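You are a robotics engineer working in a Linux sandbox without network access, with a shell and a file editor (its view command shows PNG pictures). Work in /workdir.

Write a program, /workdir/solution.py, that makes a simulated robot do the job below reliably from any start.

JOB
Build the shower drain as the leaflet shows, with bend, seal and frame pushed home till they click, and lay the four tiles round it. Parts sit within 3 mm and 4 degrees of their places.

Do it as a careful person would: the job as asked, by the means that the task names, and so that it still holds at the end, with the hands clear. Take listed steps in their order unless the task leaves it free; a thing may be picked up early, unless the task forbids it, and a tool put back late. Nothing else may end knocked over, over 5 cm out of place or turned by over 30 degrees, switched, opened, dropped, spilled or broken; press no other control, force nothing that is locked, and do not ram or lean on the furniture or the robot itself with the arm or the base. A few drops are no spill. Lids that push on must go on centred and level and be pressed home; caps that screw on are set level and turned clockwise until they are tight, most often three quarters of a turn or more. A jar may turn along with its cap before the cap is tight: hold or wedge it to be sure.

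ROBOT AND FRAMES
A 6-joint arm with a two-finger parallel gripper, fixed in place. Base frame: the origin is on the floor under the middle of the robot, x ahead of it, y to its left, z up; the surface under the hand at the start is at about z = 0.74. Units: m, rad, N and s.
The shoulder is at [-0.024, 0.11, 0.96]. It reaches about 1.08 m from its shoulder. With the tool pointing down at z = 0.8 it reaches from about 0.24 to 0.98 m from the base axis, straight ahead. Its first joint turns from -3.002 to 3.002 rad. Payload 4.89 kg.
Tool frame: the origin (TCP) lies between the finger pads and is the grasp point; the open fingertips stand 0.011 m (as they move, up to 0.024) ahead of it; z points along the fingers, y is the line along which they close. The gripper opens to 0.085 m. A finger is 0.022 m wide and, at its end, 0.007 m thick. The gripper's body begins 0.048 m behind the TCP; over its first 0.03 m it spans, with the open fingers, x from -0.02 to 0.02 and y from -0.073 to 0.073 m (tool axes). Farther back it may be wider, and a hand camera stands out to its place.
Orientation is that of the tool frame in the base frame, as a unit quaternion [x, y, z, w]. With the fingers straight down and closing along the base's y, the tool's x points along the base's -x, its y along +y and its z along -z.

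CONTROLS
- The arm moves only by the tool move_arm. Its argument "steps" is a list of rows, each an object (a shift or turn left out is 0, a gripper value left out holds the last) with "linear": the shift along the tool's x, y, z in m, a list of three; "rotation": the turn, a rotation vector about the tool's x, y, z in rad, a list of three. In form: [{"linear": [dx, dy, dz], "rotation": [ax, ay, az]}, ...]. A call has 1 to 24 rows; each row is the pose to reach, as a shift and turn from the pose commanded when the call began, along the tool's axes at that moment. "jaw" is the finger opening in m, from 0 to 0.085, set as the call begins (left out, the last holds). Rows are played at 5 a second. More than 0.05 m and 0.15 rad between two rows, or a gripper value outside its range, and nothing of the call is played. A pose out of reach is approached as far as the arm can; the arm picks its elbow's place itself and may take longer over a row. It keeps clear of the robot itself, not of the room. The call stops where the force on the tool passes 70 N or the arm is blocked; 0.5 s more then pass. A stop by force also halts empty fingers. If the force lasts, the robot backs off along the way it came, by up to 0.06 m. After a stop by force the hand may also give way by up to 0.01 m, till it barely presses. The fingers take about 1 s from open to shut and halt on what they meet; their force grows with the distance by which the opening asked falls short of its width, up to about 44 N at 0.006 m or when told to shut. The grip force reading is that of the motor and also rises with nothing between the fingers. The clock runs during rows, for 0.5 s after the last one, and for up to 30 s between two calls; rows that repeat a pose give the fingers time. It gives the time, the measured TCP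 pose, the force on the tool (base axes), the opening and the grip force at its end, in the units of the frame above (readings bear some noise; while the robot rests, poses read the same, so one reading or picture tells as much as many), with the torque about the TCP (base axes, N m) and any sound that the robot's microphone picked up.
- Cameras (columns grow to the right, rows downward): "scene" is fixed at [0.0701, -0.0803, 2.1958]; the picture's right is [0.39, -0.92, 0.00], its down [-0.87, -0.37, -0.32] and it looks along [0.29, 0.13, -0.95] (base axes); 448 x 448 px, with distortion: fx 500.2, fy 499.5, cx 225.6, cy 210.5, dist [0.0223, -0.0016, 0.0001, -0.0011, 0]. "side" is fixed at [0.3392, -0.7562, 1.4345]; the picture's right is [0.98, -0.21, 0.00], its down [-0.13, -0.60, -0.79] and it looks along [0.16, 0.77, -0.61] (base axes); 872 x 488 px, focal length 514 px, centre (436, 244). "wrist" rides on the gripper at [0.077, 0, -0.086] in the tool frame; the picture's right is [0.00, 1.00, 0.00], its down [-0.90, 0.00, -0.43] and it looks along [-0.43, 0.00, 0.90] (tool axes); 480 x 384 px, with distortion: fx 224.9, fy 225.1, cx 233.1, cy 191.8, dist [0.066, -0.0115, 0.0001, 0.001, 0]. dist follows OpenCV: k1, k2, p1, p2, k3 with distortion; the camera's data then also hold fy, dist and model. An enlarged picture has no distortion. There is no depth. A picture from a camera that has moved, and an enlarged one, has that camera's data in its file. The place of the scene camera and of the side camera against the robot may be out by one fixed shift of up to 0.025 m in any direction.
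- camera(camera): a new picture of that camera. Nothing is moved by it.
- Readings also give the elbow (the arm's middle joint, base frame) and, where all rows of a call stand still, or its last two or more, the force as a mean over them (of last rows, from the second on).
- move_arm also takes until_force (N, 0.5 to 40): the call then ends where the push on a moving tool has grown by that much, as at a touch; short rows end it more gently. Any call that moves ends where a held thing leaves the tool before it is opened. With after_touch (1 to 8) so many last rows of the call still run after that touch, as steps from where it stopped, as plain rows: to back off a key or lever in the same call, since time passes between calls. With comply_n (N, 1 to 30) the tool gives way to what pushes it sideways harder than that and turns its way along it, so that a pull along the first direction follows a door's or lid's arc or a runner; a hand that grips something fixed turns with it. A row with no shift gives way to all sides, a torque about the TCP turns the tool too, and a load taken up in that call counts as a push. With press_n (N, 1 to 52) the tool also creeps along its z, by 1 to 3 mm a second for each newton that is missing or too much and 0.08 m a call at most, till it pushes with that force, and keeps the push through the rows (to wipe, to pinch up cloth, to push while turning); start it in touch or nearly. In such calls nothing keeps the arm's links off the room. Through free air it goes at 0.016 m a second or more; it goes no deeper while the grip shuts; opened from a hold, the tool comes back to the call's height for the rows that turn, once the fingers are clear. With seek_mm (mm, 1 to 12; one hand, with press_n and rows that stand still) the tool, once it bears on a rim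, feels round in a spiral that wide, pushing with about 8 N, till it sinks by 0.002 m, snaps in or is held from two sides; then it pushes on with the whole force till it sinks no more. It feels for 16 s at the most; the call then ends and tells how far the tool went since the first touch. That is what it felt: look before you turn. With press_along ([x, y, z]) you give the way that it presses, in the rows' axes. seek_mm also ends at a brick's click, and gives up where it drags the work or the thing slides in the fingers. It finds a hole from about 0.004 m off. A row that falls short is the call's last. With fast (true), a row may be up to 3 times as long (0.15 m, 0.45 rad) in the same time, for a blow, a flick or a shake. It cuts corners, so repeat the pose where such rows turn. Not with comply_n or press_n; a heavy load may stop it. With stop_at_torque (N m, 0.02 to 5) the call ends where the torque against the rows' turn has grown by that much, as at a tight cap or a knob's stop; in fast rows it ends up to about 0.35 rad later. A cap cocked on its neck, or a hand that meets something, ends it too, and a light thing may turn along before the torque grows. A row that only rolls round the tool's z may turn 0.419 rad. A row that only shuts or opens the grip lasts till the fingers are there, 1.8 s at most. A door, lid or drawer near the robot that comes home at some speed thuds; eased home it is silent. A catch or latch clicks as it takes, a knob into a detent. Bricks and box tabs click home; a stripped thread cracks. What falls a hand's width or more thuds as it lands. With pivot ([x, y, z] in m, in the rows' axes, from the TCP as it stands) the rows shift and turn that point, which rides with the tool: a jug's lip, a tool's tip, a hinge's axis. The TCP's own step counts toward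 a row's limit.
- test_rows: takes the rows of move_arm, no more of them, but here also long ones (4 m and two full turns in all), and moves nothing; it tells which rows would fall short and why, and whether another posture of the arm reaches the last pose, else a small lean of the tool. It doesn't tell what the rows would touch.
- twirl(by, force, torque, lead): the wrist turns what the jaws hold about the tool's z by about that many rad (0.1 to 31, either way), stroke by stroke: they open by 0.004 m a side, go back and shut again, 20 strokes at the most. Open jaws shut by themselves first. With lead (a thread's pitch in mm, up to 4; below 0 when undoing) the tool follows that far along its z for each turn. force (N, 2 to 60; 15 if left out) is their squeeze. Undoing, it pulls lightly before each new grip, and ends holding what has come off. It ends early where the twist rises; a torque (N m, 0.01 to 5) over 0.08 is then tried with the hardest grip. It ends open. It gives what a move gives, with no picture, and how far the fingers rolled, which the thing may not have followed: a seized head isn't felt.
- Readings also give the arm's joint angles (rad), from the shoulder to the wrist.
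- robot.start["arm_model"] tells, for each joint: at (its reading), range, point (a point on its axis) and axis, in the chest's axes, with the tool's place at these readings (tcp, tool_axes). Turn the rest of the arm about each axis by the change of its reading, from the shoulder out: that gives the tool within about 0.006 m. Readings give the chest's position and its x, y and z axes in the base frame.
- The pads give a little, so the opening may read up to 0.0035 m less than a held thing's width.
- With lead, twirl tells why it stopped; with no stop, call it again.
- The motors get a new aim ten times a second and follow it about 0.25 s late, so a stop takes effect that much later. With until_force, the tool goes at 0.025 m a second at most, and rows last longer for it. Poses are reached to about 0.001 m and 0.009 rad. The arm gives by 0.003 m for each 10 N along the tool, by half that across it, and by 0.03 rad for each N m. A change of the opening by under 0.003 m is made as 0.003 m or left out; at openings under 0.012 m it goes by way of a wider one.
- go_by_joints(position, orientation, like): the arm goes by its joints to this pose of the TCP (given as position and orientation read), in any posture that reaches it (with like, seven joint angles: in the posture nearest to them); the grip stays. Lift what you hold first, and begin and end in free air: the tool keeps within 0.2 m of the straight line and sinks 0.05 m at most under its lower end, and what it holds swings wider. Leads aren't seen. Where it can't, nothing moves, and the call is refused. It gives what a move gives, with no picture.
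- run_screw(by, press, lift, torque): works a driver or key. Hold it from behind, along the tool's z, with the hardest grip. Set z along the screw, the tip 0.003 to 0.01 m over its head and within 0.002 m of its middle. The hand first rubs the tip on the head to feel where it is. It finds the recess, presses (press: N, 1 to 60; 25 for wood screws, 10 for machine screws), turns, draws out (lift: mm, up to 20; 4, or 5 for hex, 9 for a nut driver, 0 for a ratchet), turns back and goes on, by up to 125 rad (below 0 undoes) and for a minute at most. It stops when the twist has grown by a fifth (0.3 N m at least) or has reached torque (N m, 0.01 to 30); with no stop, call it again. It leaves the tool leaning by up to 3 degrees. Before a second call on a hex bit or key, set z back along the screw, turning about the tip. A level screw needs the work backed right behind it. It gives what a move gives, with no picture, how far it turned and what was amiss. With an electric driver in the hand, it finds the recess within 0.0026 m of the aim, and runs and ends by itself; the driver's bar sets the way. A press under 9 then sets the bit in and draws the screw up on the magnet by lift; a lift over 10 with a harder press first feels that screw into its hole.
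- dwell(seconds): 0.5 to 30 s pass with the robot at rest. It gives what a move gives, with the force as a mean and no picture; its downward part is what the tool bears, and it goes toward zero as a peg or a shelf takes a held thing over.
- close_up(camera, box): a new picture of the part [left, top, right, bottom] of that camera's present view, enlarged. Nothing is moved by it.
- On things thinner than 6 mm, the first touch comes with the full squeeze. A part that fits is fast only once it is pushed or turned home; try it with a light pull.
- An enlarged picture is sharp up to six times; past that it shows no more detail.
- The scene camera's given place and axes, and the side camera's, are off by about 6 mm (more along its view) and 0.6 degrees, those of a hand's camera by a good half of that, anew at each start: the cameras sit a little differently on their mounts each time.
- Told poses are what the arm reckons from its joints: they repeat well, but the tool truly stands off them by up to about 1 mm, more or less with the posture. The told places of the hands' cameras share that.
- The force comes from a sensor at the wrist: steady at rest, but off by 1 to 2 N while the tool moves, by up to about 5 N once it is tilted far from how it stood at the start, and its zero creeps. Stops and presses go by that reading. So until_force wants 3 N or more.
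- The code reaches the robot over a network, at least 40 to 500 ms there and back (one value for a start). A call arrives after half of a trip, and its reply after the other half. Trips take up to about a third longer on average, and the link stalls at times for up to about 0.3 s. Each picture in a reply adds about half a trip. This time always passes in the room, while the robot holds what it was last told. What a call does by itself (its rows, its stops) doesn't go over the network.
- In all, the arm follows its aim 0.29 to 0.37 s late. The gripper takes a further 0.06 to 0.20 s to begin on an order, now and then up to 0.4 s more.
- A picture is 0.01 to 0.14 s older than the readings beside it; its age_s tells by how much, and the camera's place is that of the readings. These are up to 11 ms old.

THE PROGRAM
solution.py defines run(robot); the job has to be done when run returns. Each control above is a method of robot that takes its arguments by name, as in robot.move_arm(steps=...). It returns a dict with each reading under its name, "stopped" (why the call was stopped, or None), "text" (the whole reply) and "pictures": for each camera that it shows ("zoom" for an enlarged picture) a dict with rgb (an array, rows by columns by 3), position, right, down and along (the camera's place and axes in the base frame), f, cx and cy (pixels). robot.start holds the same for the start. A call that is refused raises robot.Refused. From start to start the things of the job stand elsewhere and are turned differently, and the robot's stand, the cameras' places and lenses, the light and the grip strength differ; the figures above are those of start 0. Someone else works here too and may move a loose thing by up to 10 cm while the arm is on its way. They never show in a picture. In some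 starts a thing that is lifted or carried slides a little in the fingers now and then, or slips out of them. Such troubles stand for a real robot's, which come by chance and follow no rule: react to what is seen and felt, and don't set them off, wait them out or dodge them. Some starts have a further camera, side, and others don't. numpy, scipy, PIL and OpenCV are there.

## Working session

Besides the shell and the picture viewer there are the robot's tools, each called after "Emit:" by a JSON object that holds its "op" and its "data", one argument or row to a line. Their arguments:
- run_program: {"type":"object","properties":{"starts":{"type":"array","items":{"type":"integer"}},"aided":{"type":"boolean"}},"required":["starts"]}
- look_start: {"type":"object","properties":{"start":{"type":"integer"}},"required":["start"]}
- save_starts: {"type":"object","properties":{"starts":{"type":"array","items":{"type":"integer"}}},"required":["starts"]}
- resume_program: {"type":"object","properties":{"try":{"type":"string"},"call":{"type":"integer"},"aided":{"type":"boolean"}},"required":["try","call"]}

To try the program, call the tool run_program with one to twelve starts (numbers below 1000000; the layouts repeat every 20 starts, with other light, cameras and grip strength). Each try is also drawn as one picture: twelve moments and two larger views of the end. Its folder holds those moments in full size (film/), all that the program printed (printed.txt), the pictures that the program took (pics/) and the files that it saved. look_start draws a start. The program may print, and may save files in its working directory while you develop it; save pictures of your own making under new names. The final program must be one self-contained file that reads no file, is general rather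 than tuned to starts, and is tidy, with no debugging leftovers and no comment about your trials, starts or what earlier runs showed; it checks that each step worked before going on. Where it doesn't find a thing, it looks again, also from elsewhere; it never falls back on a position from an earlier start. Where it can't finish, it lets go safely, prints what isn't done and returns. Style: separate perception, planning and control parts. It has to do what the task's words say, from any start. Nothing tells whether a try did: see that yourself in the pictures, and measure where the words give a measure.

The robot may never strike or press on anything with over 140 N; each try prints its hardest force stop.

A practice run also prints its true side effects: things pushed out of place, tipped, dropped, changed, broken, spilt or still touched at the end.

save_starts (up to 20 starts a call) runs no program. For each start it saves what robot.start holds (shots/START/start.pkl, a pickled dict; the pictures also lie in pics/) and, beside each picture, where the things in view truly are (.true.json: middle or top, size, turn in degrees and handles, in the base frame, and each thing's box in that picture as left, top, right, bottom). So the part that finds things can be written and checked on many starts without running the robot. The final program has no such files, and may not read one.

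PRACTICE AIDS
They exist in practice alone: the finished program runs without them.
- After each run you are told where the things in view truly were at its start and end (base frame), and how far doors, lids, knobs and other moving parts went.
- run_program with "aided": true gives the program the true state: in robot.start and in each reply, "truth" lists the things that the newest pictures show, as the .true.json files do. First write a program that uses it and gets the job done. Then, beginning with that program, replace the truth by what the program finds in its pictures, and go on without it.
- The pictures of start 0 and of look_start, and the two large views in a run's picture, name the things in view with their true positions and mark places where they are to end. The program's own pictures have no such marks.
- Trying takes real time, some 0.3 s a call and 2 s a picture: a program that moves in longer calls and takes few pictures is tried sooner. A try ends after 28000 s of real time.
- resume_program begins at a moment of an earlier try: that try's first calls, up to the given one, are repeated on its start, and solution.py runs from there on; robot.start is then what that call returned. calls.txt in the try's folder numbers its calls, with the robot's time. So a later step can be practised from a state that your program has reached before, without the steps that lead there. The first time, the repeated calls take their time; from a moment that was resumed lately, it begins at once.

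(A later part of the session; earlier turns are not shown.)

```bash
cd /workdir && cat src/00_head.py src/15_kit.py src/40_arm.py
```

```text
"""Builds the shower drain of the leaflet and lays the four tiles round it.

The file has five parts: geometry (what the kit looks like), perception (where things are in the
hand camera's pictures), planning (where to grip and to go), control (moving the arm) and the
job itself. Lengths are in metres, angles in radians, and poses are 4 x 4 matrices.
"""
from contextlib import suppress
from dataclasses import dataclass, field
from itertools import islice, product

import cv2
import numpy as np
from numpy.linalg import inv, norm
from scipy import ndimage
from scipy.optimize import least_squares
from scipy.spatial import KDTree
from scipy.spatial.transform import Rotation

# ======================================================================================
# Geometry
# ======================================================================================

X, Y, Z = np.eye(3)
ORIGIN = np.zeros(3)
QUARTER = np.pi / 2


def shift(x=0.0, y=0.0, z=0.0):
    pose = np.eye(4)
    pose[:3, 3] = x, y, z
    return pose


def turn(vector):
    pose = np.eye(4)
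    pose[:3, :3] = cv2.Rodrigues(np.asarray(vector, float))[0]
    return pose


def spin(angle):
    return turn(Z * angle)


def place(pose, points):
    return np.asarray(points) @ pose[:3, :3].T + pose[:3, 3]


def rotation_vector(pose):
    return Rotation.from_matrix(pose[:3, :3]).as_rotvec()


def turned_about(point, vector):
    """The motion that turns by a rotation vector about a point."""
    return shift(*point) @ turn(vector) @ shift(*-np.asarray(point))


def heading(pose):
    return np.arctan2(pose[1, 0] - pose[0, 1], pose[0, 0] + pose[1, 1])


def tilt(pose):
    return np.arccos(np.clip(pose[2, 2], -1, 1))


def wrap(angle, period=2 * np.pi):
    return (angle + period / 2) % period - period / 2


def unit(vectors):
    return vectors / np.maximum(norm(vectors, axis=-1, keepdims=True), 1e-12)


def apart(a, b):
    """The level distance between two poses."""
    return norm(a[:2, 3] - b[:2, 3])


def pointing_down(position, yaw, pitch=0.0):
    """A tool pose with the fingers down and the hand camera looking towards yaw; pitch lifts the camera."""
    return shift(*position) @ spin(yaw) @ turn(Y * (np.pi + pitch))


def yaw_of(tool):
    return heading(tool @ turn(-np.pi * Y))


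def lean_of(tool):
    return np.pi - tilt(tool)


@dataclass(eq=False)
class Pinch:
    """A place on a part where the fingers can hold it."""
    pose: np.ndarray  # in the part's axes; the fingers close along its y
    width: float  # what the opening reads when the part is held
    depth: float  # how far the fingertips reach past it
    fits: bool  # whether the part can go to its seat when held there from straight above

    @property
    def opening(self):
        return self.width + (0.012 if self.fits else 0.016)


def pinches(centre, width, depth, turns=(0.0,), rolls=(0.0,), fits=False):
    """Pinches (in mm), spun about the part's axis by the turns and about their own x by the rolls."""
    return [Pinch(spin(angle) @ shift(*np.divide(centre, 1000)) @ turn(roll * X), width / 1000, depth / 1000, fits)
            for angle, roll in product(turns, rolls)]


ANY = (-np.inf, np.inf)


@dataclass(eq=False)
class Kind:
    name: str
    shape: Shape
    period: float  # the spin after which it looks the same; 0 if it is round
    pinches: list
    tint: tuple = ANY  # the range of its blueness, against that of the floor piece
    back_tint: tuple = None  # the same for its underside, if that differs
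    shade: tuple = ANY  # the range of its brightness, against that of the picture
    stands_on: tuple = (0.0,)  # the heights over the bench at which it may be laid out
    reversible: bool = False  # whether it is the same when turned over
    snaps: bool = False

    @property
    def middle(self):
        return (self.shape.hull.min(0) + self.shape.hull.max(0)) / 2

    @property
    def radius(self):
        return norm(self.shape.hull - self.middle, axis=1).max()

    def resting(self, level, attitude=np.eye(4)):
        """The pose in which it lies, in this attitude, on a surface at this level."""
        return shift(z=level - place(attitude, self.shape.hull)[:, 2].min()) @ attitude

    def spins(self):
        """The spins about its own axis that leave it as it is."""
        return np.arange(0, 2 * np.pi - 1e-6, self.period or np.pi / 12)

    def attitudes(self, step):
        """The ways in which it may lie after a fall, with leans that are a step apart."""
        return [turn(lean * Y) @ spin(angle)
                for lean in np.arange(0, 0.01 + (QUARTER if self.reversible else np.pi), step)
                for angle in np.linspace(0, self.period, max(1, 2 * round(1.5 * self.period * np.sin(lean))),
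                                         endpoint=False)]


ROUND = np.arange(24) * np.pi / 12
HALF_ROUND = ROUND[:12]
TILE_PINCHES = [pinch for x, z in product((0, -15, 15, -35, 35, -55, 55), (7, 3))
                for pinch in pinches((x, 0, z), 50, 5.7, fits=abs(x) < 20 and z > 5)]
BISCUIT = (-0.6, -0.24)

BEND = Kind('bend', bend_shape(), 2 * np.pi,
            pinches((-44, 0, 0), 50, 14, fits=True) + pinches((-44, 0, 0), 50, 12, (0, -QUARTER), HALF_ROUND[::2]),
            tint=(-0.25, 0.25), shade=(0.3, 1.7), reversible=True, snaps=True)
SEAL = Kind('seal', seal_shape(), 0,
            pinches((0, 35.3, 9), 9, 6.5, ROUND, fits=True) + pinches((0, 35.3, 3), 9, 6.5, ROUND),
            shade=(0, 0.62), snaps=True)
FRAME = Kind('frame', frame_shape(), QUARTER,
             pinches((0, 38, 28), 23.6, 8, ROUND[::6], fits=True) + pinches((0, 0, 12), 64, 6, HALF_ROUND),
             tint=(-0.35, 0.35), shade=(0, 1.2), snaps=True)
CUP = Kind('trap cup', cup_shape(), 0,
           pinches((0, 0, 58), 10, 11.5, HALF_ROUND, fits=True) + pinches((0, 0, 22), 52, 8, HALF_ROUND),
           tint=(-0.42, 0.25), shade=(0.7, np.inf))
DIP_TUBE = Kind('dip tube', dip_tube_shape(), 0,
                pinches((0, 0, 38.5), 54.5, 10, HALF_ROUND, fits=True) + pinches((0, 0, 14), 34, 8, HALF_ROUND),
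                tint=(0.3, np.inf))
SIEVE = Kind('sieve', sieve_shape(), 0,
             pinches((0, 0, 9), 18.6, 5, HALF_ROUND, fits=True) + pinches((0, 0, 1.5), 54, 8, HALF_ROUND),
             tint=(-np.inf, -0.8))
GRATE = Kind('grate', grate_shape(), np.pi, pinches((0, 0, 3), 12, 3.8, [QUARTER], fits=True),
             stands_on=(0.018, 0.0), reversible=True)
BLUE_TILE = Kind('blue tile', tile_shape(0.25), np.pi, TILE_PINCHES, (0.1, np.inf), BISCUIT, (0.3, np.inf))
WHITE_TILE = Kind('white tile', tile_shape(), np.pi, TILE_PINCHES, (-0.24, 0.1), BISCUIT, (0.7, np.inf))
TILE = Kind('tile', tile_shape(), np.pi, TILE_PINCHES, (-0.3, np.inf), BISCUIT, (0.4, np.inf))
TILES = (BLUE_TILE, WHITE_TILE)

BOARD, OUTLET = board_shape(), outlet_shape()
BENCH_LEVEL = 0.74
BOARD_HEIGHT = 0.082
OUTLET_PLACE = shift(z=-0.046)
SOCKETS_SWAPPED = turn(np.pi * unit(Y - X))  # turned over like this, the bend looks the same
TILE_PLACE = shift(0.078, -0.0265) @ spin(QUARTER)

# The leaflet's steps in their order, each with the part's place in the floor piece's axes.
LEAFLET = [(BEND, shift(0.1945) @ OUTLET_PLACE),
           (SEAL, shift(z=-0.012)),
           (FRAME, shift(z=-0.030)),
           (CUP, shift(z=-0.062)),
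           (DIP_TUBE, shift(z=-0.051)),
           (SIEVE, shift(z=-0.009)),
           (GRATE, shift(z=0.005)),
           (BLUE_TILE, spin(QUARTER) @ TILE_PLACE),
           (BLUE_TILE, spin(-QUARTER) @ TILE_PLACE),
           (WHITE_TILE, TILE_PLACE),
           (WHITE_TILE, spin(np.pi) @ TILE_PLACE)]


# ======================================================================================
# Control
# ======================================================================================

class Arm:
    """Moves the tool to poses in the base frame, and keeps track of its aim and of what it holds."""

    GIVE = 0.0003  # how far the arm yields for each newton
    DRAG_LAG = np.array([0.0012, 0.0033, 0.0012])  # how far dragging fingertips trail, along the tool's axes

    def __init__(self, robot):
        self.robot = robot
        self.linkage = Linkage(robot.start)
        self.reply = robot.start
        self.aim = self.pose
        self.idle_force = self.force  # what the sensor last read in free air
        self.held_width = None
        self.clicked = False

    @property
    def pose(self):
        return shift(*self.reply['position']) @ turn(Rotation.from_quat(self.reply['orientation']).as_rotvec())

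    @property
    def opening(self):
        return self.reply['opening']

    @property
    def force(self):
        return np.array(self.reply['ft_force'])

    def holds(self):
        return (self.held_width is not None and self.reply['grip_force'] > 8
                and abs(self.opening - self.held_width) < 0.0045)

    def listen(self, reply):
        self.clicked |= any(word in str(reply.get('heard')) for word in ('snap', 'click'))

    def call(self, poses, **options):
        """Plays poses in one call; returns why it stopped, or an empty string."""
        rows = [inv(self.aim) @ pose for pose in poses]
        steps = [{'linear': row[:3, 3].tolist(), 'rotation': rotation_vector(row).tolist()} for row in rows]
        try:
            self.reply = self.robot.move_arm(steps=steps, **options)
        except self.robot.Refused as refusal:
            raise Setback(f'a move was refused ({refusal})') from None
        self.listen(self.reply)
        stopped = self.reply['stopped'] or ''
        if 'out of reach' in self.reply['text']:
            self.aim = self.pose
            raise OutOfReach('the arm fell short')
        if "row's line" in stopped:
            fine = [pose for a, b in zip([self.aim] + poses, poses) for pose in self.linkage.way(a, b, 0.0003)]
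            self.aim = min(reversed(fine), key=lambda pose: norm(pose[:3, 3] - self.reply['position']))
        else:
            self.aim = self.pose if stopped else poses[-1]
        return stopped

    def move(self, *goals, step=0.045, rest=0, **options):
        """Goes through the goals and rests for some rows; False if until_force ended it."""
        poses = [pose for a, b in zip((self.aim,) + goals, goals) for pose in self.linkage.way(a, b, step)]
        poses += poses[-1:] * rest
        while poses:
            stopped = self.call(poses[:22], **options)
            if self.held_width is not None and not self.holds():
                self.held_width = None
                raise Setback('it slipped out of the fingers')
            if 'as much as was asked' in stopped:
                return False
            if stopped and 'left the tool' not in stopped:
                raise Setback(f'the arm {stopped}')
            poses = poses[np.argmin([norm(pose - self.aim) for pose in poses[:22]]) if stopped else 22:]
        return True

    def travel(self, *goals, **options):
        """Goes through free air, comes to rest, and trims the reckoned aim by the measured pose."""
        for _ in range(2):
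            self.move(*goals, rest=2, **options)
            off = inv(self.aim) @ self.pose
            slip, twist = off[:3, 3], rotation_vector(off)
            astray, askew = norm(slip) > 0.0015, norm(twist) > 0.014
            self.aim = self.aim @ shift(*slip * (1 if astray else 0.25)) @ turn(twist * (1 if askew else 0.25))
            if not (astray or askew):
                break
            goals = goals[-1:]
        self.idle_force = self.force

    def feel(self, *goals, force=5.0, step=0.004):
        """Goes gently towards the last goal till it touches; returns how much of the way is left."""
        if self.move(*goals, step=step, until_force=force):
            return 0.0
        return norm(goals[-1][:3, 3] - self.aim[:3, 3])

    def bear(self, force):
        """Makes the touching tool bear down with about this force."""
        for _ in range(4):
            missing = force - (self.force[2] - self.idle_force[2])
            if abs(missing) < 1.5:
                break
            self.move(shift(z=-np.clip(0.0004 * missing, -0.003, 0.003)) @ self.aim, rest=2)

    def grip(self, width):
        before = self.opening
        self.call([self.aim], jaw=0.0)
        self.held_width = width
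        if not self.holds():
            self.call([self.aim] * 2)
        if not self.holds():
            reached = self.opening
            self.open(before)
            raise Setback(f'the fingers closed to {1000 * reached:.0f} mm, not {1000 * width:.0f} mm')

    def open(self, opening):
        self.held_width = None
        self.call([self.aim], jaw=float(np.clip(opening, 0.0, 0.085)))

    def press(self, way, force, rows=14):
        """Pushes along a way (base axes), eases off again, and returns the pose that was reached."""
        start = self.aim
        stopped = self.call([start] * rows, press_n=force, press_along=(way @ start[:3, :3]).tolist())
        reached = shift(*way * (way @ (self.pose - start)[:3, 3])) @ start
        if not stopped:
            self.aim = shift(*way * self.GIVE * max(-self.force @ way, 0.0)) @ reached
        self.call(self.linkage.way(self.aim, shift(*-0.002 * way) @ reached, 0.008))
        return reached
```

```bash
cd /workdir && cat src/30_plan.py
```

```text
# ======================================================================================
# Planning
# ======================================================================================

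class Setback(Exception):
    """A step did not go as planned; it may be tried again."""


class OutOfReach(Setback):
    """The arm fell short of a pose."""


class Defeat(Exception):
    """The job cannot go on."""


class Linkage:
    """What the arm can reach with its elbow up, from the lengths in its model."""

    def __init__(self, start):
        model = start['arm_model']
        points, axes = np.array(model['point']), np.array(model['axis'])
        self.shoulder = points[0] + start['chest position']
        self.side_step = (points[5] - points[0]) @ axes[1]
        self.length = sum(norm(np.cross(points[b] - points[a], axes[1])) for a, b in ((1, 3), (3, 4)))
        self.wrist = abs((points[6] - points[5]) @ axes[5])
        self.hand = (np.array(model['tcp']) - points[5]) @ axes[6]
        self.roll_limit = model['range'][6][1] - 0.12

    def bearing(self, pose):
        """The angle of the first joint."""
        x, y, _ = place(pose, -self.hand * Z) - self.shoulder
        return np.arctan2(y, x) - np.arcsin(min(1.0, self.side_step / np.hypot(x, y)))

    def wrist_joints(self, pose):
        """Where the three wrist joints lie, from the hand to the forearm."""
        sideways = spin(self.bearing(pose))[:3, 1]
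        last = place(pose, -self.hand * Z)
        middle = last - self.wrist * unit(np.cross(pose[:3, 2], sideways))
        return np.array([last, middle, middle - self.side_step * sideways])

    def stretch_and_roll(self, pose):
        last, middle, _ = self.wrist_joints(pose)
        outward, span = last - middle, middle - self.shoulder
        roll = np.arctan2(-outward @ pose[:3, 1], -outward @ pose[:3, 0])
        return np.sqrt(max(span @ span - self.side_step ** 2, 0)), roll

    def roll(self, pose):
        return self.stretch_and_roll(pose)[1]

    def cramped(self, pose):
        """Whether the arm would come up against the robot's body."""
        return self.stretch_and_roll(pose)[0] < 0.156 or self.bearing(pose) < -1.62 or norm(pose[:2, 3]) < 0.23

    def reaches(self, pose):
        stretch, roll = self.stretch_and_roll(pose)
        sideways = pose[:3, 2] @ spin(self.bearing(pose))[:3, 1]  # leaning far, the hand meets the forearm
        return (stretch < self.length - 0.008 and abs(roll) < self.roll_limit and sideways > -0.8
                and not self.cramped(pose))

    def handy_yaw(self, point, yaw, limit):
        """The yaw next to this one at which the last joint stays within a limit."""
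        bearing = self.bearing(pointing_down(point, yaw))
        return bearing + np.clip(wrap(yaw - bearing), -limit, limit)

    def drawn_in(self, pose):
        """The pose, moved towards the robot as far as the arm's length asks, or else clear of its body."""
        inward = 0.004 * unit((self.shoulder - pose[:3, 3]) * [1, 1, 0])
        for _ in range(150):
            if self.stretch_and_roll(pose)[0] > self.length - 0.012:
                pose = shift(*inward) @ pose
            elif self.cramped(pose):
                pose = shift(0.004) @ pose
            else:
                break
        return pose

    def way(self, start, end, step):
        """Poses along a straight line; the hand turns the way round that its last joint allows."""
        ends = []
        for pose in (start, end):
            upright, bearing = pose @ turn(-np.pi * Y), self.bearing(pose)
            yaw = bearing + self.roll(pose)
            yaw += wrap(heading(upright) - yaw)
            ends.append(np.r_[pose[:3, 3], yaw, rotation_vector(upright @ spin(-yaw))])
        change = ends[1] - ends[0]
        count = int(np.ceil(max(norm(change[:3]) / step, norm(change[3:]) / 0.13, 1)))
        return [shift(*v[:3]) @ turn(v[4:]) @ pointing_down((0, 0, 0), v[3])
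                for v in np.linspace(*ends, count + 1)[1:]]


def way_up(tool):
    """The steepest direction in which open fingers leave what lies between them."""
    return unit(Z - tool[2, 1] * tool[:3, 1])


def underside(tool, opening):
    """Points that have to stay off the ground; the fingertips may come nearer to it than the rest of the hand."""
    corners = corners_of(hand_boxes(opening))
    return place(tool, corners) + np.where(corners[:, 2:] < -0.03, -0.004, 0.001) * Z


def hand_clearance(tool, opening, points):
    """The gap between the points and the hand, as it comes down to a pose; gaps ahead of it count more."""
    boxes = hand_boxes(opening)
    local = place(inv(tool), points)
    local = local[(np.abs(local[:, 1]) < 0.085) & (np.abs(local[:, 0]) < 0.16) & (local[:, 2] < 0.03)]
    gap = 0.01
    for back in (0.0, 0.007, 0.015, 0.03, 0.05):
        moved = (local - back * way_up(tool) @ tool[:3, :3])[:, None]
        outside = np.maximum(boxes[:, 0] - moved, moved - boxes[:, 1]) * [1, 1, 5]
        gap = outside.max(2).min(initial=gap)
    return gap


def level_gap(points, others):
    """The least distance, seen from above, between two sets of points."""
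    return KDTree(others[:, :2]).query(points[:, :2])[0].min() if len(others) else np.inf


@dataclass(eq=False)
class Part:
    kind: Kind
    seat: np.ndarray  # where it belongs
    pose: np.ndarray = None  # where it was last seen or let go
    lost: bool = True  # it has not been seen since it may have moved
    upside_down: bool = False  # known to be so, though it does not show
    clicked: bool = False
    done: bool = False
    corrections: int = 0
    tried_grips: list = field(default_factory=list)

    @property
    def hull(self):
        return place(self.pose, self.kind.shape.hull)

    @property
    def middle(self):
        return place(self.pose, self.kind.middle)

    @property
    def offset(self):
        """The way from its seat to it, in the seat's axes."""
        return place(inv(self.seat), self.middle) - self.kind.middle

    @property
    def twist(self):
        return wrap(heading(inv(self.seat) @ self.pose), self.kind.period) if self.kind.period else 0.0

    def within(self, distance, degrees):
        """Whether it is this near to its seat."""
        return norm(self.offset) < distance and np.hypot(tilt(self.pose), self.twist) < np.radians(degrees)

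    def is_home(self):
        """Tiles have no seat that guides them, so they are held to less than the limit at first."""
        share = min(0.5 + 0.1 * self.corrections, 0.9) if self.kind in TILES else 0.9
        return self.within(0.003 * share, 4 * share) and (self.clicked or not self.kind.snaps)


@dataclass(eq=False)
class Grip:
    tool: np.ndarray
    pinch: Pinch
    fits: bool  # whether the part can go to its seat with it
    cost: float


class Bench:
    """What is known of the bench."""

    def __init__(self, board, tint):
        self.board, self.tint = board, tint
        self.top = board[2, 3]
        self.level = self.top - BOARD_HEIGHT
        self.parts = [Part(kind, board @ seat) for kind, seat in LEAFLET]
        self.outlet = place(board @ OUTLET_PLACE, OUTLET.hull)
        self.fixed = np.vstack([place(board, BOARD.hull), self.outlet])
        self.grate_rest = np.zeros((0, 3))
        self.views = []

    def part(self, kind):
        return next(part for part in self.parts if part.kind is kind)

    def others(self, part):
        return [other for other in self.parts if other is not part and other.pose is not None]

    def obstacles(self, part):
        return np.vstack([self.fixed] + [other.hull for other in self.others(part)])

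    def screens(self, part):
        """What may hide a part from the camera."""
        frame = self.part(FRAME)
        fitted = [(FRAME.shape, frame.pose)] if frame.done and part is not frame else []
        return [(BOARD, self.board), (OUTLET, self.board @ OUTLET_PLACE)] + fitted

    def over_board(self, point, margin=0.0):
        return np.abs(place(inv(self.board), point)[:2]).max() < 0.12 + margin

    def ground(self, points):
        """The height, under each point, of the bench or of the leaflet that leans behind the floor piece."""
        along, behind, _ = place(inv(self.board), points).T
        return self.level + np.clip(1.37 * (behind - 0.125), 0, 0.28) * (np.abs(along) < 0.29)

    def allows(self, part, pose):
        """Whether a part can be there: borne by something, inside nothing, and not its twin."""
        hull = place(pose, part.kind.shape.hull)
        height = hull[:, 2].min() - self.level
        borne = (height < 0.025 or (hull[:, 2] < self.ground(hull)).any()
                 or KDTree(self.obstacles(part)).query(hull)[0].min() < 0.007)
        sunk = BOARD.contains(place(inv(self.board), hull) + ring(2.5, 2.5, count=4)[:, None]).all(0).mean()
        probes = 0.003 * np.vstack([np.eye(3), -np.eye(3)])[:, None]
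        pierced = any(part.kind.shape.contains(place(inv(pose), other.hull) + probes).all(0).any()
                      for other in self.others(part) if other.done)
        twins = [other for other in self.others(part) if other.kind is part.kind or other.done and other.kind in TILES]
        taken = part.kind in TILES and any(norm(twin.middle - place(pose, TILE.middle)) < 0.008 for twin in twins)
        return height > -0.004 and borne and sunk < 0.04 and not pierced and not taken

    def rests(self, kind, point, flat):
        """The ways in which a part may lie round a point, on the bench or on other things: flat, or anyhow."""
        heights = (0, 0.01, 0.02, 0.042, BOARD_HEIGHT, BOARD_HEIGHT + 0.01) if flat else (0, 0.025, 0.06, BOARD_HEIGHT)
        return [kind.resting(self.level + height, attitude) for attitude in kind.attitudes(np.pi if flat else np.pi / 12)
                for height in heights if height < 0.05 or self.over_board(point, 0.17)]

    def levelled(self, kind, pose):
        """The pose, set straight if it stands upright on the bench or on the floor piece; else None."""
        for height in kind.stands_on + (BOARD_HEIGHT,):
            upright = kind.resting(self.level + height, spin(heading(pose)))
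            way = place(pose, kind.middle) - place(upright, kind.middle)
            if tilt(pose) < 0.08 and abs(way[2]) < 0.0025:
                return shift(*way[:2]) @ upright
        return None

    def note(self, part, pose):
        """Records a sighting. A tile that was taken for one of the other colour hands over its old record."""
        for other in self.others(part):
            if part.kind in TILES and other.kind in TILES and norm((other.pose - pose)[:3, 3]) < 0.008:
                other.pose, other.lost = part.pose, part.lost
        if part.kind is BEND and (tilt(pose) > QUARTER) != part.upside_down:
            pose = pose @ SOCKETS_SWAPPED
        part.pose, part.lost = pose, False
        if part.kind is GRATE and abs(pose[2, 3] - self.level - max(GRATE.stands_on)) < 0.003:
            self.grate_rest = part.hull

    def doubt_near(self, part, distance):
        """Counts the loose parts round a part's seat as lost."""
        for other in self.others(part):
            other.lost |= not other.done and apart(other.pose, part.seat) < distance

    def bend_room(self):
        """The points that the bend and the fingers round it pass on their way onto the outlet."""
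        seat = self.part(BEND).seat
        fingers = [(x, y, 0) for x in np.arange(-0.06, -0.025, 0.005) for y in np.arange(-0.046, 0.05, 0.004)]
        points = np.vstack([BEND.shape.hull, fingers])
        return np.vstack([place(seat @ shift(x), points) for x in np.arange(0, 0.036, 0.007)])

    def in_way_of_bend(self):
        """The parts that have to go before the bend can be fitted; the outermost comes first."""
        room = self.bend_room()
        blocking = [part for part in self.others(self.part(BEND)) if level_gap(part.hull, room) < 0.008]
        return sorted(blocking, key=lambda part: -norm(part.middle - self.outlet.mean(0)))


class Planner:
    """Chooses grips, places and ways that are in reach and clear of everything."""

    PITCHES = np.radians(np.r_[-128:129:8, 180])
    MOST_LEAN = 1.2

    def __init__(self, bench, linkage):
        self.bench, self.linkage = bench, linkage

    def clearance(self, tool, opening, points):
        """The room round the hand; none if it is out of reach, or if the hand or the wrist comes too low."""
        corners, joints = underside(tool, opening), self.linkage.wrist_joints(tool)
        if (not self.linkage.reaches(tool) or (corners[:, 2] < self.bench.ground(corners)).any()
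                or (joints[:, 2] < self.bench.ground(joints + 0.06 * self.bench.board[:3, 1]) + 0.085).any()
                or norm(points[:, None] - joints, axis=2).min() < 0.085):
            return 0.0
        return hand_clearance(tool, opening, points)

    def effort(self, tool, hand):
        """How awkward a tool pose is for the last joint, or for a leaning hand close to the robot."""
        stretch, roll = self.linkage.stretch_and_roll(tool)
        cramped = 6 * lean_of(tool) * max(0.36 - stretch, 0)
        return 0.05 * abs(roll - self.linkage.roll(hand)) + 0.03 * abs(roll) + max(abs(roll) - 2.5, 0) + cramped

    def grips(self, part, pose, hand):
        """All grips on a part in this pose that keep the fingertips off what it lies on."""
        bench = self.bench
        for pinch in part.kind.pinches:
            centre = pose @ pinch.pose
            if abs(centre[2, 1]) > 0.65:
                continue
            on_board = bench.over_board(centre[:3, 3]) and apart(centre, bench.board) > 0.02
            floor = bench.top if on_board else bench.level
            boxes, lead = finger_boxes(pinch.width), fingertip_lead(pinch.width)
            for yaw, pitch, short in product((0, np.pi), self.PITCHES, (0, 0.003, 0.006)):
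                tool = centre @ pointing_down(ORIGIN, yaw, pitch) @ shift(z=pinch.depth - short - lead)
                lean = lean_of(tool)
                if lean > self.MOST_LEAN:
                    continue
                tool = shift(*way_up(tool) * max(floor + 0.001 - lowest_of(boxes, tool), 0)) @ tool
                aside, _, ahead = place(inv(tool), centre[:3, 3])
                if abs(aside) > 0.006 or ahead > lead - 0.001 or not self.linkage.reaches(tool):
                    continue
                fits = (pinch.fits and pitch == 0
                        and self.choose_spin(part.kind, part.seat, inv(pose) @ tool, hand) is not None)
                askew = lean_of(inv(pose) @ tool)
                failed = sum(max(1 - 0.8 * norm(tool - other) - 30 * apart(tool, other), 0)
                             for other in part.tried_grips)
                cost = (0 if fits else 1.2 + 0.5 * min(askew, self.MOST_LEAN) ** 2) + 0.5 * failed
                cost += lean ** 2 + 80 * (pinch.depth - lead + ahead) + self.effort(tool, hand)
                yield Grip(tool, pinch, fits, cost + 15 * norm(pinch.pose[:2, 3] - part.kind.middle[:2]))

    def choose_grip(self, part, hand, pose=None):
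        """The grip that brings a part nearest to its seat and has room for the hand, or None."""
        pose = part.pose if pose is None else pose
        around, own = self.bench.obstacles(part), place(pose, part.kind.shape.hull)
        best, least = None, np.inf
        for grip in sorted(self.grips(part, pose, hand), key=lambda grip: grip.cost):
            if grip.cost >= least:
                break
            if not grip.fits:
                hold = inv(pose) @ grip.tool
                grip.cost += 5 * min(tilt(self.most_upright(part.kind, hold, grip.pinch.width) @ inv(hold)), 2)
            if grip.cost < least and (room := self.clearance(grip.tool, grip.pinch.opening, around)) > 0.0005:
                grip.cost += 150 * max(0.006 - room, 0)
                if grip.cost < least and hand_clearance(grip.tool, grip.pinch.opening, own) > 0.001:
                    best, least = grip, grip.cost
        return best

    def choose_spin(self, kind, goal, hold, hand):
        """Of the part's poses that look like the goal, the handiest for this hold, or None."""
        poses = [goal @ spin(angle) for angle in kind.spins()]
        return min((pose for pose in poses if self.linkage.reaches(pose @ hold)), default=None,
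                   key=lambda pose: self.effort(pose @ hold, hand) + max(abs(self.linkage.roll(pose @ hold)) - 2, 0))

    def slides_freely(self, part, way):
        """Whether a part can be shifted by a level way without running into anything."""
        hull, around = part.hull, self.bench.obstacles(part)
        beside = KDTree(around[around[:, 2] > hull[:, 2].min() + 0.003])
        room = min(0.004, beside.query(hull)[0].min() - 0.001)
        return all(beside.query(hull + share * way)[0].min() >= room for share in (0.25, 0.5, 0.75, 1))

    def way_out(self, part):
        """The shortest level shift that frees a part from the outlet, the bend or the floor piece."""
        bench, hull, bend = self.bench, part.hull, self.bench.part(BEND)
        if part is bend and level_gap(hull, bench.outlet) < 0.004:
            return 0.04 * bench.board[:3, 0]
        roof = np.vstack([bench.fixed] + ([bend.hull] if bend.done else []))
        roof = roof[roof[:, 2] > hull[:, 2].max()]
        if apart(part.pose, bench.board) < 0.06 or level_gap(hull, roof) > 0.005:
            return ORIGIN
        for way in np.vstack([ring(length, 0, count=24) for length in range(5, 90, 5)]):
            if level_gap(hull + way, roof) > 0.007 and self.slides_freely(part, way):
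                return way
        return 0.02 * unit((part.middle - bench.board[:3, 3]) * [1, 1, 0])

    def choose_drag(self, part, hand):
        """A pose of the shut fingers on a part, and a level way after which it can be gripped."""
        hull, around = part.hull, self.bench.obstacles(part)
        spot = hull[np.argmax(hull[:, 2] - 0.3 * norm(hull[:, :2] - part.middle[:2], axis=1))]
        tools = [pointing_down(spot + 0.011 * abs(np.sin(pitch)) * Z, yaw, pitch) @ shift(z=-fingertip_lead(0))
                 for pitch, yaw in product((0, 0.3, 0.6, 0.9), ROUND)]
        tools.sort(key=lambda tool: lean_of(tool) + self.effort(tool, hand))
        tools = [tool for tool in tools if self.clearance(shift(z=0.002) @ tool, 0, around) > 0.003]
        for length in (20, 45, 80):
            ways = [way for way in ring(length + 12, 0, count=12) if self.slides_freely(part, way)]
            for way in sorted(ways, key=lambda way: abs(norm((part.middle + way)[:2]) - 0.6)):
                tool = next((tool for tool in tools if self.linkage.reaches(shift(*way) @ tool)), None)
                stays = self.bench.over_board(part.middle + way, -0.01) or hull[:, 2].min() < self.bench.top - 0.01
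                if tool is not None and stays and self.choose_grip(part, hand, shift(*unit(way) * length / 1000) @ part.pose):
                    return tool, way
        raise Setback('the fingers cannot get at it')

    def free_spots(self, part, room):
        """Bare spots in easy reach and with this much room, among the other parts; nearest first."""
        bench = self.bench
        xs, ys = np.arange(0.0, 0.9, 0.004), np.arange(-0.9, 0.9, 0.004)
        bare = bare_bench(bench.views, xs, ys, bench.level, bench.tint)[::5, ::5]
        spots = np.stack(np.meshgrid(xs[::5], ys[::5], [bench.level], indexing='ij'), -1)[:, :, 0][bare > 0.75 * room]
        taken = KDTree(np.vstack([bench.obstacles(part), bench.bend_room(), bench.grate_rest])[:, :2])
        distance = norm(spots[:, :2], axis=1)
        behind = place(inv(bench.board), spots)[:, 1]
        spots = spots[(taken.query(spots[:, :2])[0] > room) & (distance > 0.44) & (distance < 0.82)
                      & (behind < 0.12 - room)]
        return spots[np.argsort(norm(spots - part.middle, axis=1))]

    def most_upright(self, kind, hold, opening):
        """The tool pose that sets a held part on the bench upright, or so that it tips upright, if it can."""
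        level = self.bench.level
        axis = unit(np.cross(Z, hold[:3, 2]) + 1e-6 * X)
        for angle in np.minimum(np.r_[0:1.35:0.05, np.pi], lean_of(hold)):
            pose = kind.resting(level, turn(angle * axis))
            tool = shift(*-place(pose, kind.middle)[:2]) @ pose @ hold
            drop = max(level + 0.0015 - min(underside(tool, opening + play)[:, 2].min() for play in (0, 0.016)), 0)
            tool = shift(z=drop) @ tool
            if drop < 0.003 and lean_of(tool) < self.MOST_LEAN and abs(tool[2, 1]) < 0.6:
                break
        return tool

    def places_aside(self, part, hold, opening, hand):
        """Tool poses, well apart, at which the held part can be set down; the nearest comes first."""
        upright = self.most_upright(part.kind, hold, opening)
        around, offered = self.bench.obstacles(part), []
        for spot in np.vstack([self.free_spots(part, part.kind.radius + room) for room in (0.035, 0.015)]):
            if all(norm(spot - other) > 0.1 for other in offered):
                tools = [shift(*spot[:2]) @ spin(angle) @ upright for angle in ROUND]
                for tool in sorted(tools, key=lambda tool: self.effort(tool, hand)):
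                    way_back = self.linkage.reaches(tool @ shift(z=-0.1))
                    if way_back and self.clearance(tool, opening + 0.016, around) > 0.008:
                        offered.append(spot)
                        yield tool
                        break

    def search_points(self, part):
        """Points all over the bench, beginning where a part was last."""
        grid = [(x, y, 0) for x in np.arange(-0.8, 0.81, 0.2) for y in (0.2, 0.0, -0.2, -0.4)]
        points = [point for point in place(self.bench.board, grid) if 0.25 < norm(point[:2]) < 1.05]
        start = part.seat[:3, 3] if part.pose is None else part.middle
        return sorted([start] + points, key=lambda point: norm((point - start)[:2]))

    def route(self, start, goal, part, hold):
        """Poses from over a start to over a goal, by which the hand and a held part pass over everything."""
        bench = self.bench
        points = corners_of(hand_boxes(0.02) + [[-0.015], [0.015]])
        if part is not None:
            points = np.vstack([points, place(inv(hold), part.kind.shape.hull)])
        ceiling = max(bench.obstacles(part)[:, 2].max(), bench.top + 0.01)

        def raised(tool, least=0.0):
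            spots = place(tool, points)
            rise = (np.maximum(bench.ground(spots), ceiling) + 0.016 - spots[:, 2]).max()
            return self.linkage.drawn_in(shift(z=max(rise, least)) @ tool)
        start, goal = raised(start), raised(goal)
        hump = max((raised(tool) - tool)[2, 3] for tool in self.linkage.way(start, goal, 0.03))
        return [raised(start, hump), raised(goal, hump), goal] if hump > 0.003 else [start, goal]
```

```bash
cd /workdir && python3 tools/odd.py 022 | sed -n 150,200p; cat build.sh; cat tools/tail.py; cat tools/odd.py
```

```text
#309 p66 drag [ 2.2 -2.4]
#338 p72 measure white tile 0.80 OFF [-1.9 -1. -0.2] tw-0.2 t0.0 T0 0
#345 p72 drag [1.9 1. ]
#382 p82 measure grate 0.97 OFF [ 0.5 0.6 -0.3] tw-2.2 t0.3 T0
#386 p84 measure blue tile 0.89 OFF [-1.8 -0.6 0.1] tw-0.2 t0.0 T0 0
real 967 s cpu 158 s
== 022_start17
#114 p33 grasp frame raised fits cost 0.59 lean 0 roll 0.61 w35.9
frame: the fingers met something on their way down
#125 p35 check_hold frame moved [-0. -0.1 -0. ] [-0.7 0. -0.4] [0.77, 0.77, 0.74]
#243 p59 measure blue tile 0.84 OFF [-2. -1.7 -0.1] tw-0.2 t0.0 T0 0
#250 p59 drag [-1.7 2. ]
#255 p61 measure blue tile 0.95 OFF [-1.6 -0.8 -0.1] tw-0.3 t0.0 T0 0
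#279 p65 measure blue tile 0.89 OFF [-1.6 -2.5 -0.1] tw-0.3 t0.0 T0 0
#285 drag [0.5517, 0.0517, 0.8451] F[-6.0, 0.8, 13.3] w78.8/6
#286 p65 drag [ 2.5 -1.6]
#301 p69 check_hold white tile moved [-0.3 -0.7 -1.8] [0.6 4.4 0.6] [0.86, 0.81, 0.78]
white tile: it does not come down on the floor piece
#333 p73 measure white tile 0.92 OFF [ 2.5 -2.9 -0.1] tw-0.2 t0.0 T0 0
#339 drag [0.6024, -0.0527, 0.8452] F[2.7, -5.3, 10.6] w78.3/5
#340 drag [0.6008, -0.0507, 0.8557] F[-0.2, -1.6, -0.2] w80.5/0 row 1: the held thing left the tool
#341 p73 drag [-2.5 2.9]
#370 p79 measure white tile 0.89 OFF [ 2.1 -1.2 -0.1] tw-0.0 t0.0 T0 0
#377 p79 drag [ 2.1 -1.2]
real 847 s cpu 104 s
#!/bin/bash
cd /workdir
if [ "$1" = final ]; then cat src/*.py > solution.py; else cat src/*.py tools/tail.py $1 > solution.py; fi
python3 -c "import ast;ast.parse(open('solution.py').read());exec(open('solution.py').read())"


# ---------------------------------------------------------------- development logging only
import pickle, sys, time, functools, traceback
LOG = []; STATE = {}; _LINES = []; _print = print; IDENT = []
def print(*a): _LINES.append(' '.join(map(str, a)))
def _fmt(p):
    return 'None' if p is None else '(%.1f %.1f %.1f h%.1f t%.1f)' % (*(p[:3, 3] * 1000), np.degrees(heading(p)), np.degrees(tilt(p)))
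def _t(): return '%6.1f' % STATE['arm'].reply['t']
def _truth(kind):
    out = []
    for t in STATE.get('truth') or []:
        if all(w in t['name'] for w in kind.name.split()) and 'rest' not in t['name']:
            out.append((t['centre'], t['yaw'], t['tilt']))
    return out or ''
class _Robot:
    def __init__(s, r): s.r = r; s.start = r.start; s.Refused = r.Refused; s.n = 0
    def __getattr__(s, n):
        f = getattr(s.r, n)
        def g(**k):
            s.n += 1
            r = f(**k)
            if r.get('pictures'): STATE['truth'] = r.get('truth')
            if 'out of reach' in r['text']: print('SHORT #%d'%s.n, r['position'], r['joint angles'], r['text'].split('the arm can:')[1][:90].split('\n')[0])
            if n == 'move_arm' and (r['stopped'] or r.get('heard') or 'press_n' in k or norm(r['ft_force']) > 12):
                print('%6.1f   #%d %s %s F%s w%.1f/%.0f %s %s' % (r['t'], s.n, sys._getframe(3).f_code.co_name, r['position'], r['ft_force'], r['opening'] * 1000, r['grip_force'], r.get('heard') or '', (r['stopped'] or '').replace('the force on the tool changed by as much as was asked', 'touch').split(';')[0][11:]))
            elif r.get('heard'): print('heard in', n, r['heard'])
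            return r
        return g
_view = Eye.view
def _view2(self, reply, name):
    STATE['arm'] = self.arm
    f = STATE.get('job'); who = [sys._getframe(k).f_code.co_name for k in (2, 3)]
    LOG.append(dict(pic=dict(reply['pictures'][name]), tool=self.arm.pose, opening=self.arm.opening, who=who[who[0] in ('look_at', 'look_from')], truth=STATE.get('truth'), t=self.arm.reply['t'], n=self.robot.n,
                    part=STATE.get('part'), held=f.held.kind.name if f and f.held else None, hold=f.hold if f else None,
                    poses=[p.pose for p in f.bench.parts] if f and f.bench else None, done=[p.done for p in f.bench.parts] if f and f.bench else None))
    v = _view(self, reply, name); v.index = len(LOG) - 1
    return v
Eye.view = _view2
_fit = fit
def fit(*a, **k):
    r = _fit(*a, **k); STATE.setdefault('fits', []).append(round(float(r.support), 2)); return r
def _wrap(name):
    f = getattr(Fitter, name)
    def g(self, *a, **k):
        STATE['job'] = self; STATE['fits'] = []
        part = a[0] if a and isinstance(a[0], Part) else self.held
        if part: STATE['part'] = self.bench.parts.index(part)
        hold = self.hold; r = 'raised'; caller = sys._getframe(1).f_code.co_name; c0 = time.process_time()
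        try:
            r = f(self, *a, **k); return r
        finally:
            head = '%s #%d p%d %s %s' % (_t(), self.eye.robot.n, len(LOG) - 1, caller if name == 'identify' else name, part.kind.name if part else '')
            fits = sorted(STATE['fits'])[::-1][:3]
            if name == 'check_hold':
                c = part.kind.middle; d = inv(self.hold) @ hold
                print(head, 'moved', np.round((place(inv(self.hold), c) - place(inv(hold), c)) * 1000, 1), np.round(np.degrees(rotation_vector(d)), 1), fits, 'w%.1f' % (self.arm.opening * 1000), np.round(place(self.arm.pose @ inv(self.hold), c), 4), _truth(part.kind))
                LOG[-1]['result'] = self.arm.pose @ inv(self.hold)
            elif name == 'identify':
                if isinstance(r, Sighting):
                    p = Part(part.kind, part.seat, r.pose)
                    for v in a[1]: LOG[v.index]['result'] = r.pose
                    where = 'OFF %s tw%.1f t%.1f' % (np.round(p.offset * 1000, 1), np.degrees(p.twist), np.degrees(tilt(r.pose))) if p.within(0.03, 999) else _fmt(shift(*p.middle - r.pose[:3, 3]) @ r.pose)
                    print(head, '%.2f' % r.support, where, fits, _truth(part.kind))
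                else: print(head, 'NONE', fits, _truth(part.kind))
            elif name == 'measure_board':
                print(head, r, _fmt(self.bench.board) if self.bench else None, np.round(self.eye.mount_error * 1000, 1))
            elif name == 'take_stock':
                print(head, ' '.join(p.kind.name + _fmt(p.pose) for p in self.bench.parts if not p.done))
            elif name == 'grasp':
                print(head, r or '', 'fits' if a[1].fits else 'NOFIT', 'cost %.2f lean %.0f roll %.2f w%.1f' % (a[1].cost, np.degrees(lean_of(a[1].tool)), self.linkage.roll(a[1].tool), self.arm.opening * 1000))
            elif name == 'drag':
                print(head, r or '', np.round((a[1] - a[0])[:2, 3] * 1000, 1))
            elif name == 'set_aside':
                print(head, r or '', _fmt(part.pose), part.lost)
            elif time.process_time() - c0 > 15: print(head, 'cpu %.0f' % (time.process_time() - c0))
    setattr(Fitter, name, g)
for _n in 'measure_board take_stock locate identify check_hold set_aside grasp drag'.split(): _wrap(_n)
_bear = Arm.bear
def _bear2(self, force):
    r = _bear(self, force); print('       bear %.1f' % (self.force - self.idle_force)[2]); return r
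Arm.bear = _bear2
_run = run
def run(robot):
    t0 = time.time()
    try:
        _run(_Robot(robot))
    except Exception:
        print(traceback.format_exc()); _print('EXCEPTION')
    finally:
        f = STATE.get('job')
        _print(_LINES[-1][-200:])
        for l in LOG: l['pic']['rgb'] = cv2.imencode('.png', np.asarray(l['pic']['rgb']))[1]
        pickle.dump(dict(log=LOG, err=f.eye.mount_error, board=f.bench.board if f.bench else None, tint=f.bench.tint if f.bench else None,
                         start={k: robot.start[k] for k in ('arm_model', 'chest position')}), open('log.pkl', 'wb'))
        print('real %.0f s cpu %.0f s' % (time.time() - t0, time.process_time()))
        open('log.txt', 'w').write('\n'.join(_LINES) + '\n')
# prints only the unusual lines of a run's logs
import sys,re,glob
out=[];last='';_p=print
def print(*a): out.append(' '.join(map(str,a)))
import atexit; atexit.register(lambda:_p('\n'.join(re.sub(r'^ *[\d.]+ #','#',o) for o in out)))
for run in sys.argv[1:]:
  for f in sorted(glob.glob(f'/workdir/runs/{run}/log.txt') or glob.glob(f'/workdir/runs/{run}_*/log.txt'),key=lambda f:int(f.split('start')[1].split('/')[0])):
    print('==',f.split('/')[3]); touches=0
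    for l in open(f):
        l=l.rstrip(); s=re.sub(r' \[\(\[.*','',l); show=True
        if l.endswith('touch'): touches+=1; continue
        if touches>2: print('      touches',touches)
        touches=0
        if 'take_stock' in l:
            m=re.findall(r'([a-z ]+)None',l)
            if m: print('  stock misses',m)
            continue
        if re.search(r'measure_board  True|grasp [a-z ]+  fits|bear |The drain is built',l): show=False
        m=re.search(r'(look_closely|measure) [a-z ]+ (\d\.\d\d) (OFF \[([^\]]*)\] tw(\S+) t(\S+))?',l)
        if m and float(m[2])>0.72:
            if not m[3]: show=m[1]=='measure'
            else:
                o=[float(x) for x in m[4].split()]; show=sum(x*x for x in o)**.5>(1.5 if 'tile' in l else 2) or abs(float(m[5]))>2 or float(m[6])>2
        m=re.search(r'check_hold.*moved \[([^\]]*)\] \[([^\]]*)\] \[([\d.]+)',l)
        if m: show=max(abs(float(x)) for x in (m[1]+' '+m[2]).split())>2 or float(m[3])<0.78; s=s.split(' w')[0] if 'white' not in s else s.rsplit(' w',1)[0]
        if re.search(r'#\d+ (press_home|push_bend_home|fit_bend)',l) and ('snap' in l or 'left the tool' in l or l.endswith(('/6','/5','/7','/8','/4'))): show=False
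        if re.search(r' cpu \d+$|slipped out|set_aside.*False$',l): show=False
        if ('seek' in l or ' spot ' in l) and s[:16]==last[:16]: out.pop()
        last=s
        if show and re.search(r'seek| spot |measure',l): s=re.sub(r' \[[0-9., ]*\]$','',s)+' T'+(' '.join(re.findall(r', (\d+)\)',l)))
        if show: print(re.sub(r'  +',' ',s)[:150])
```

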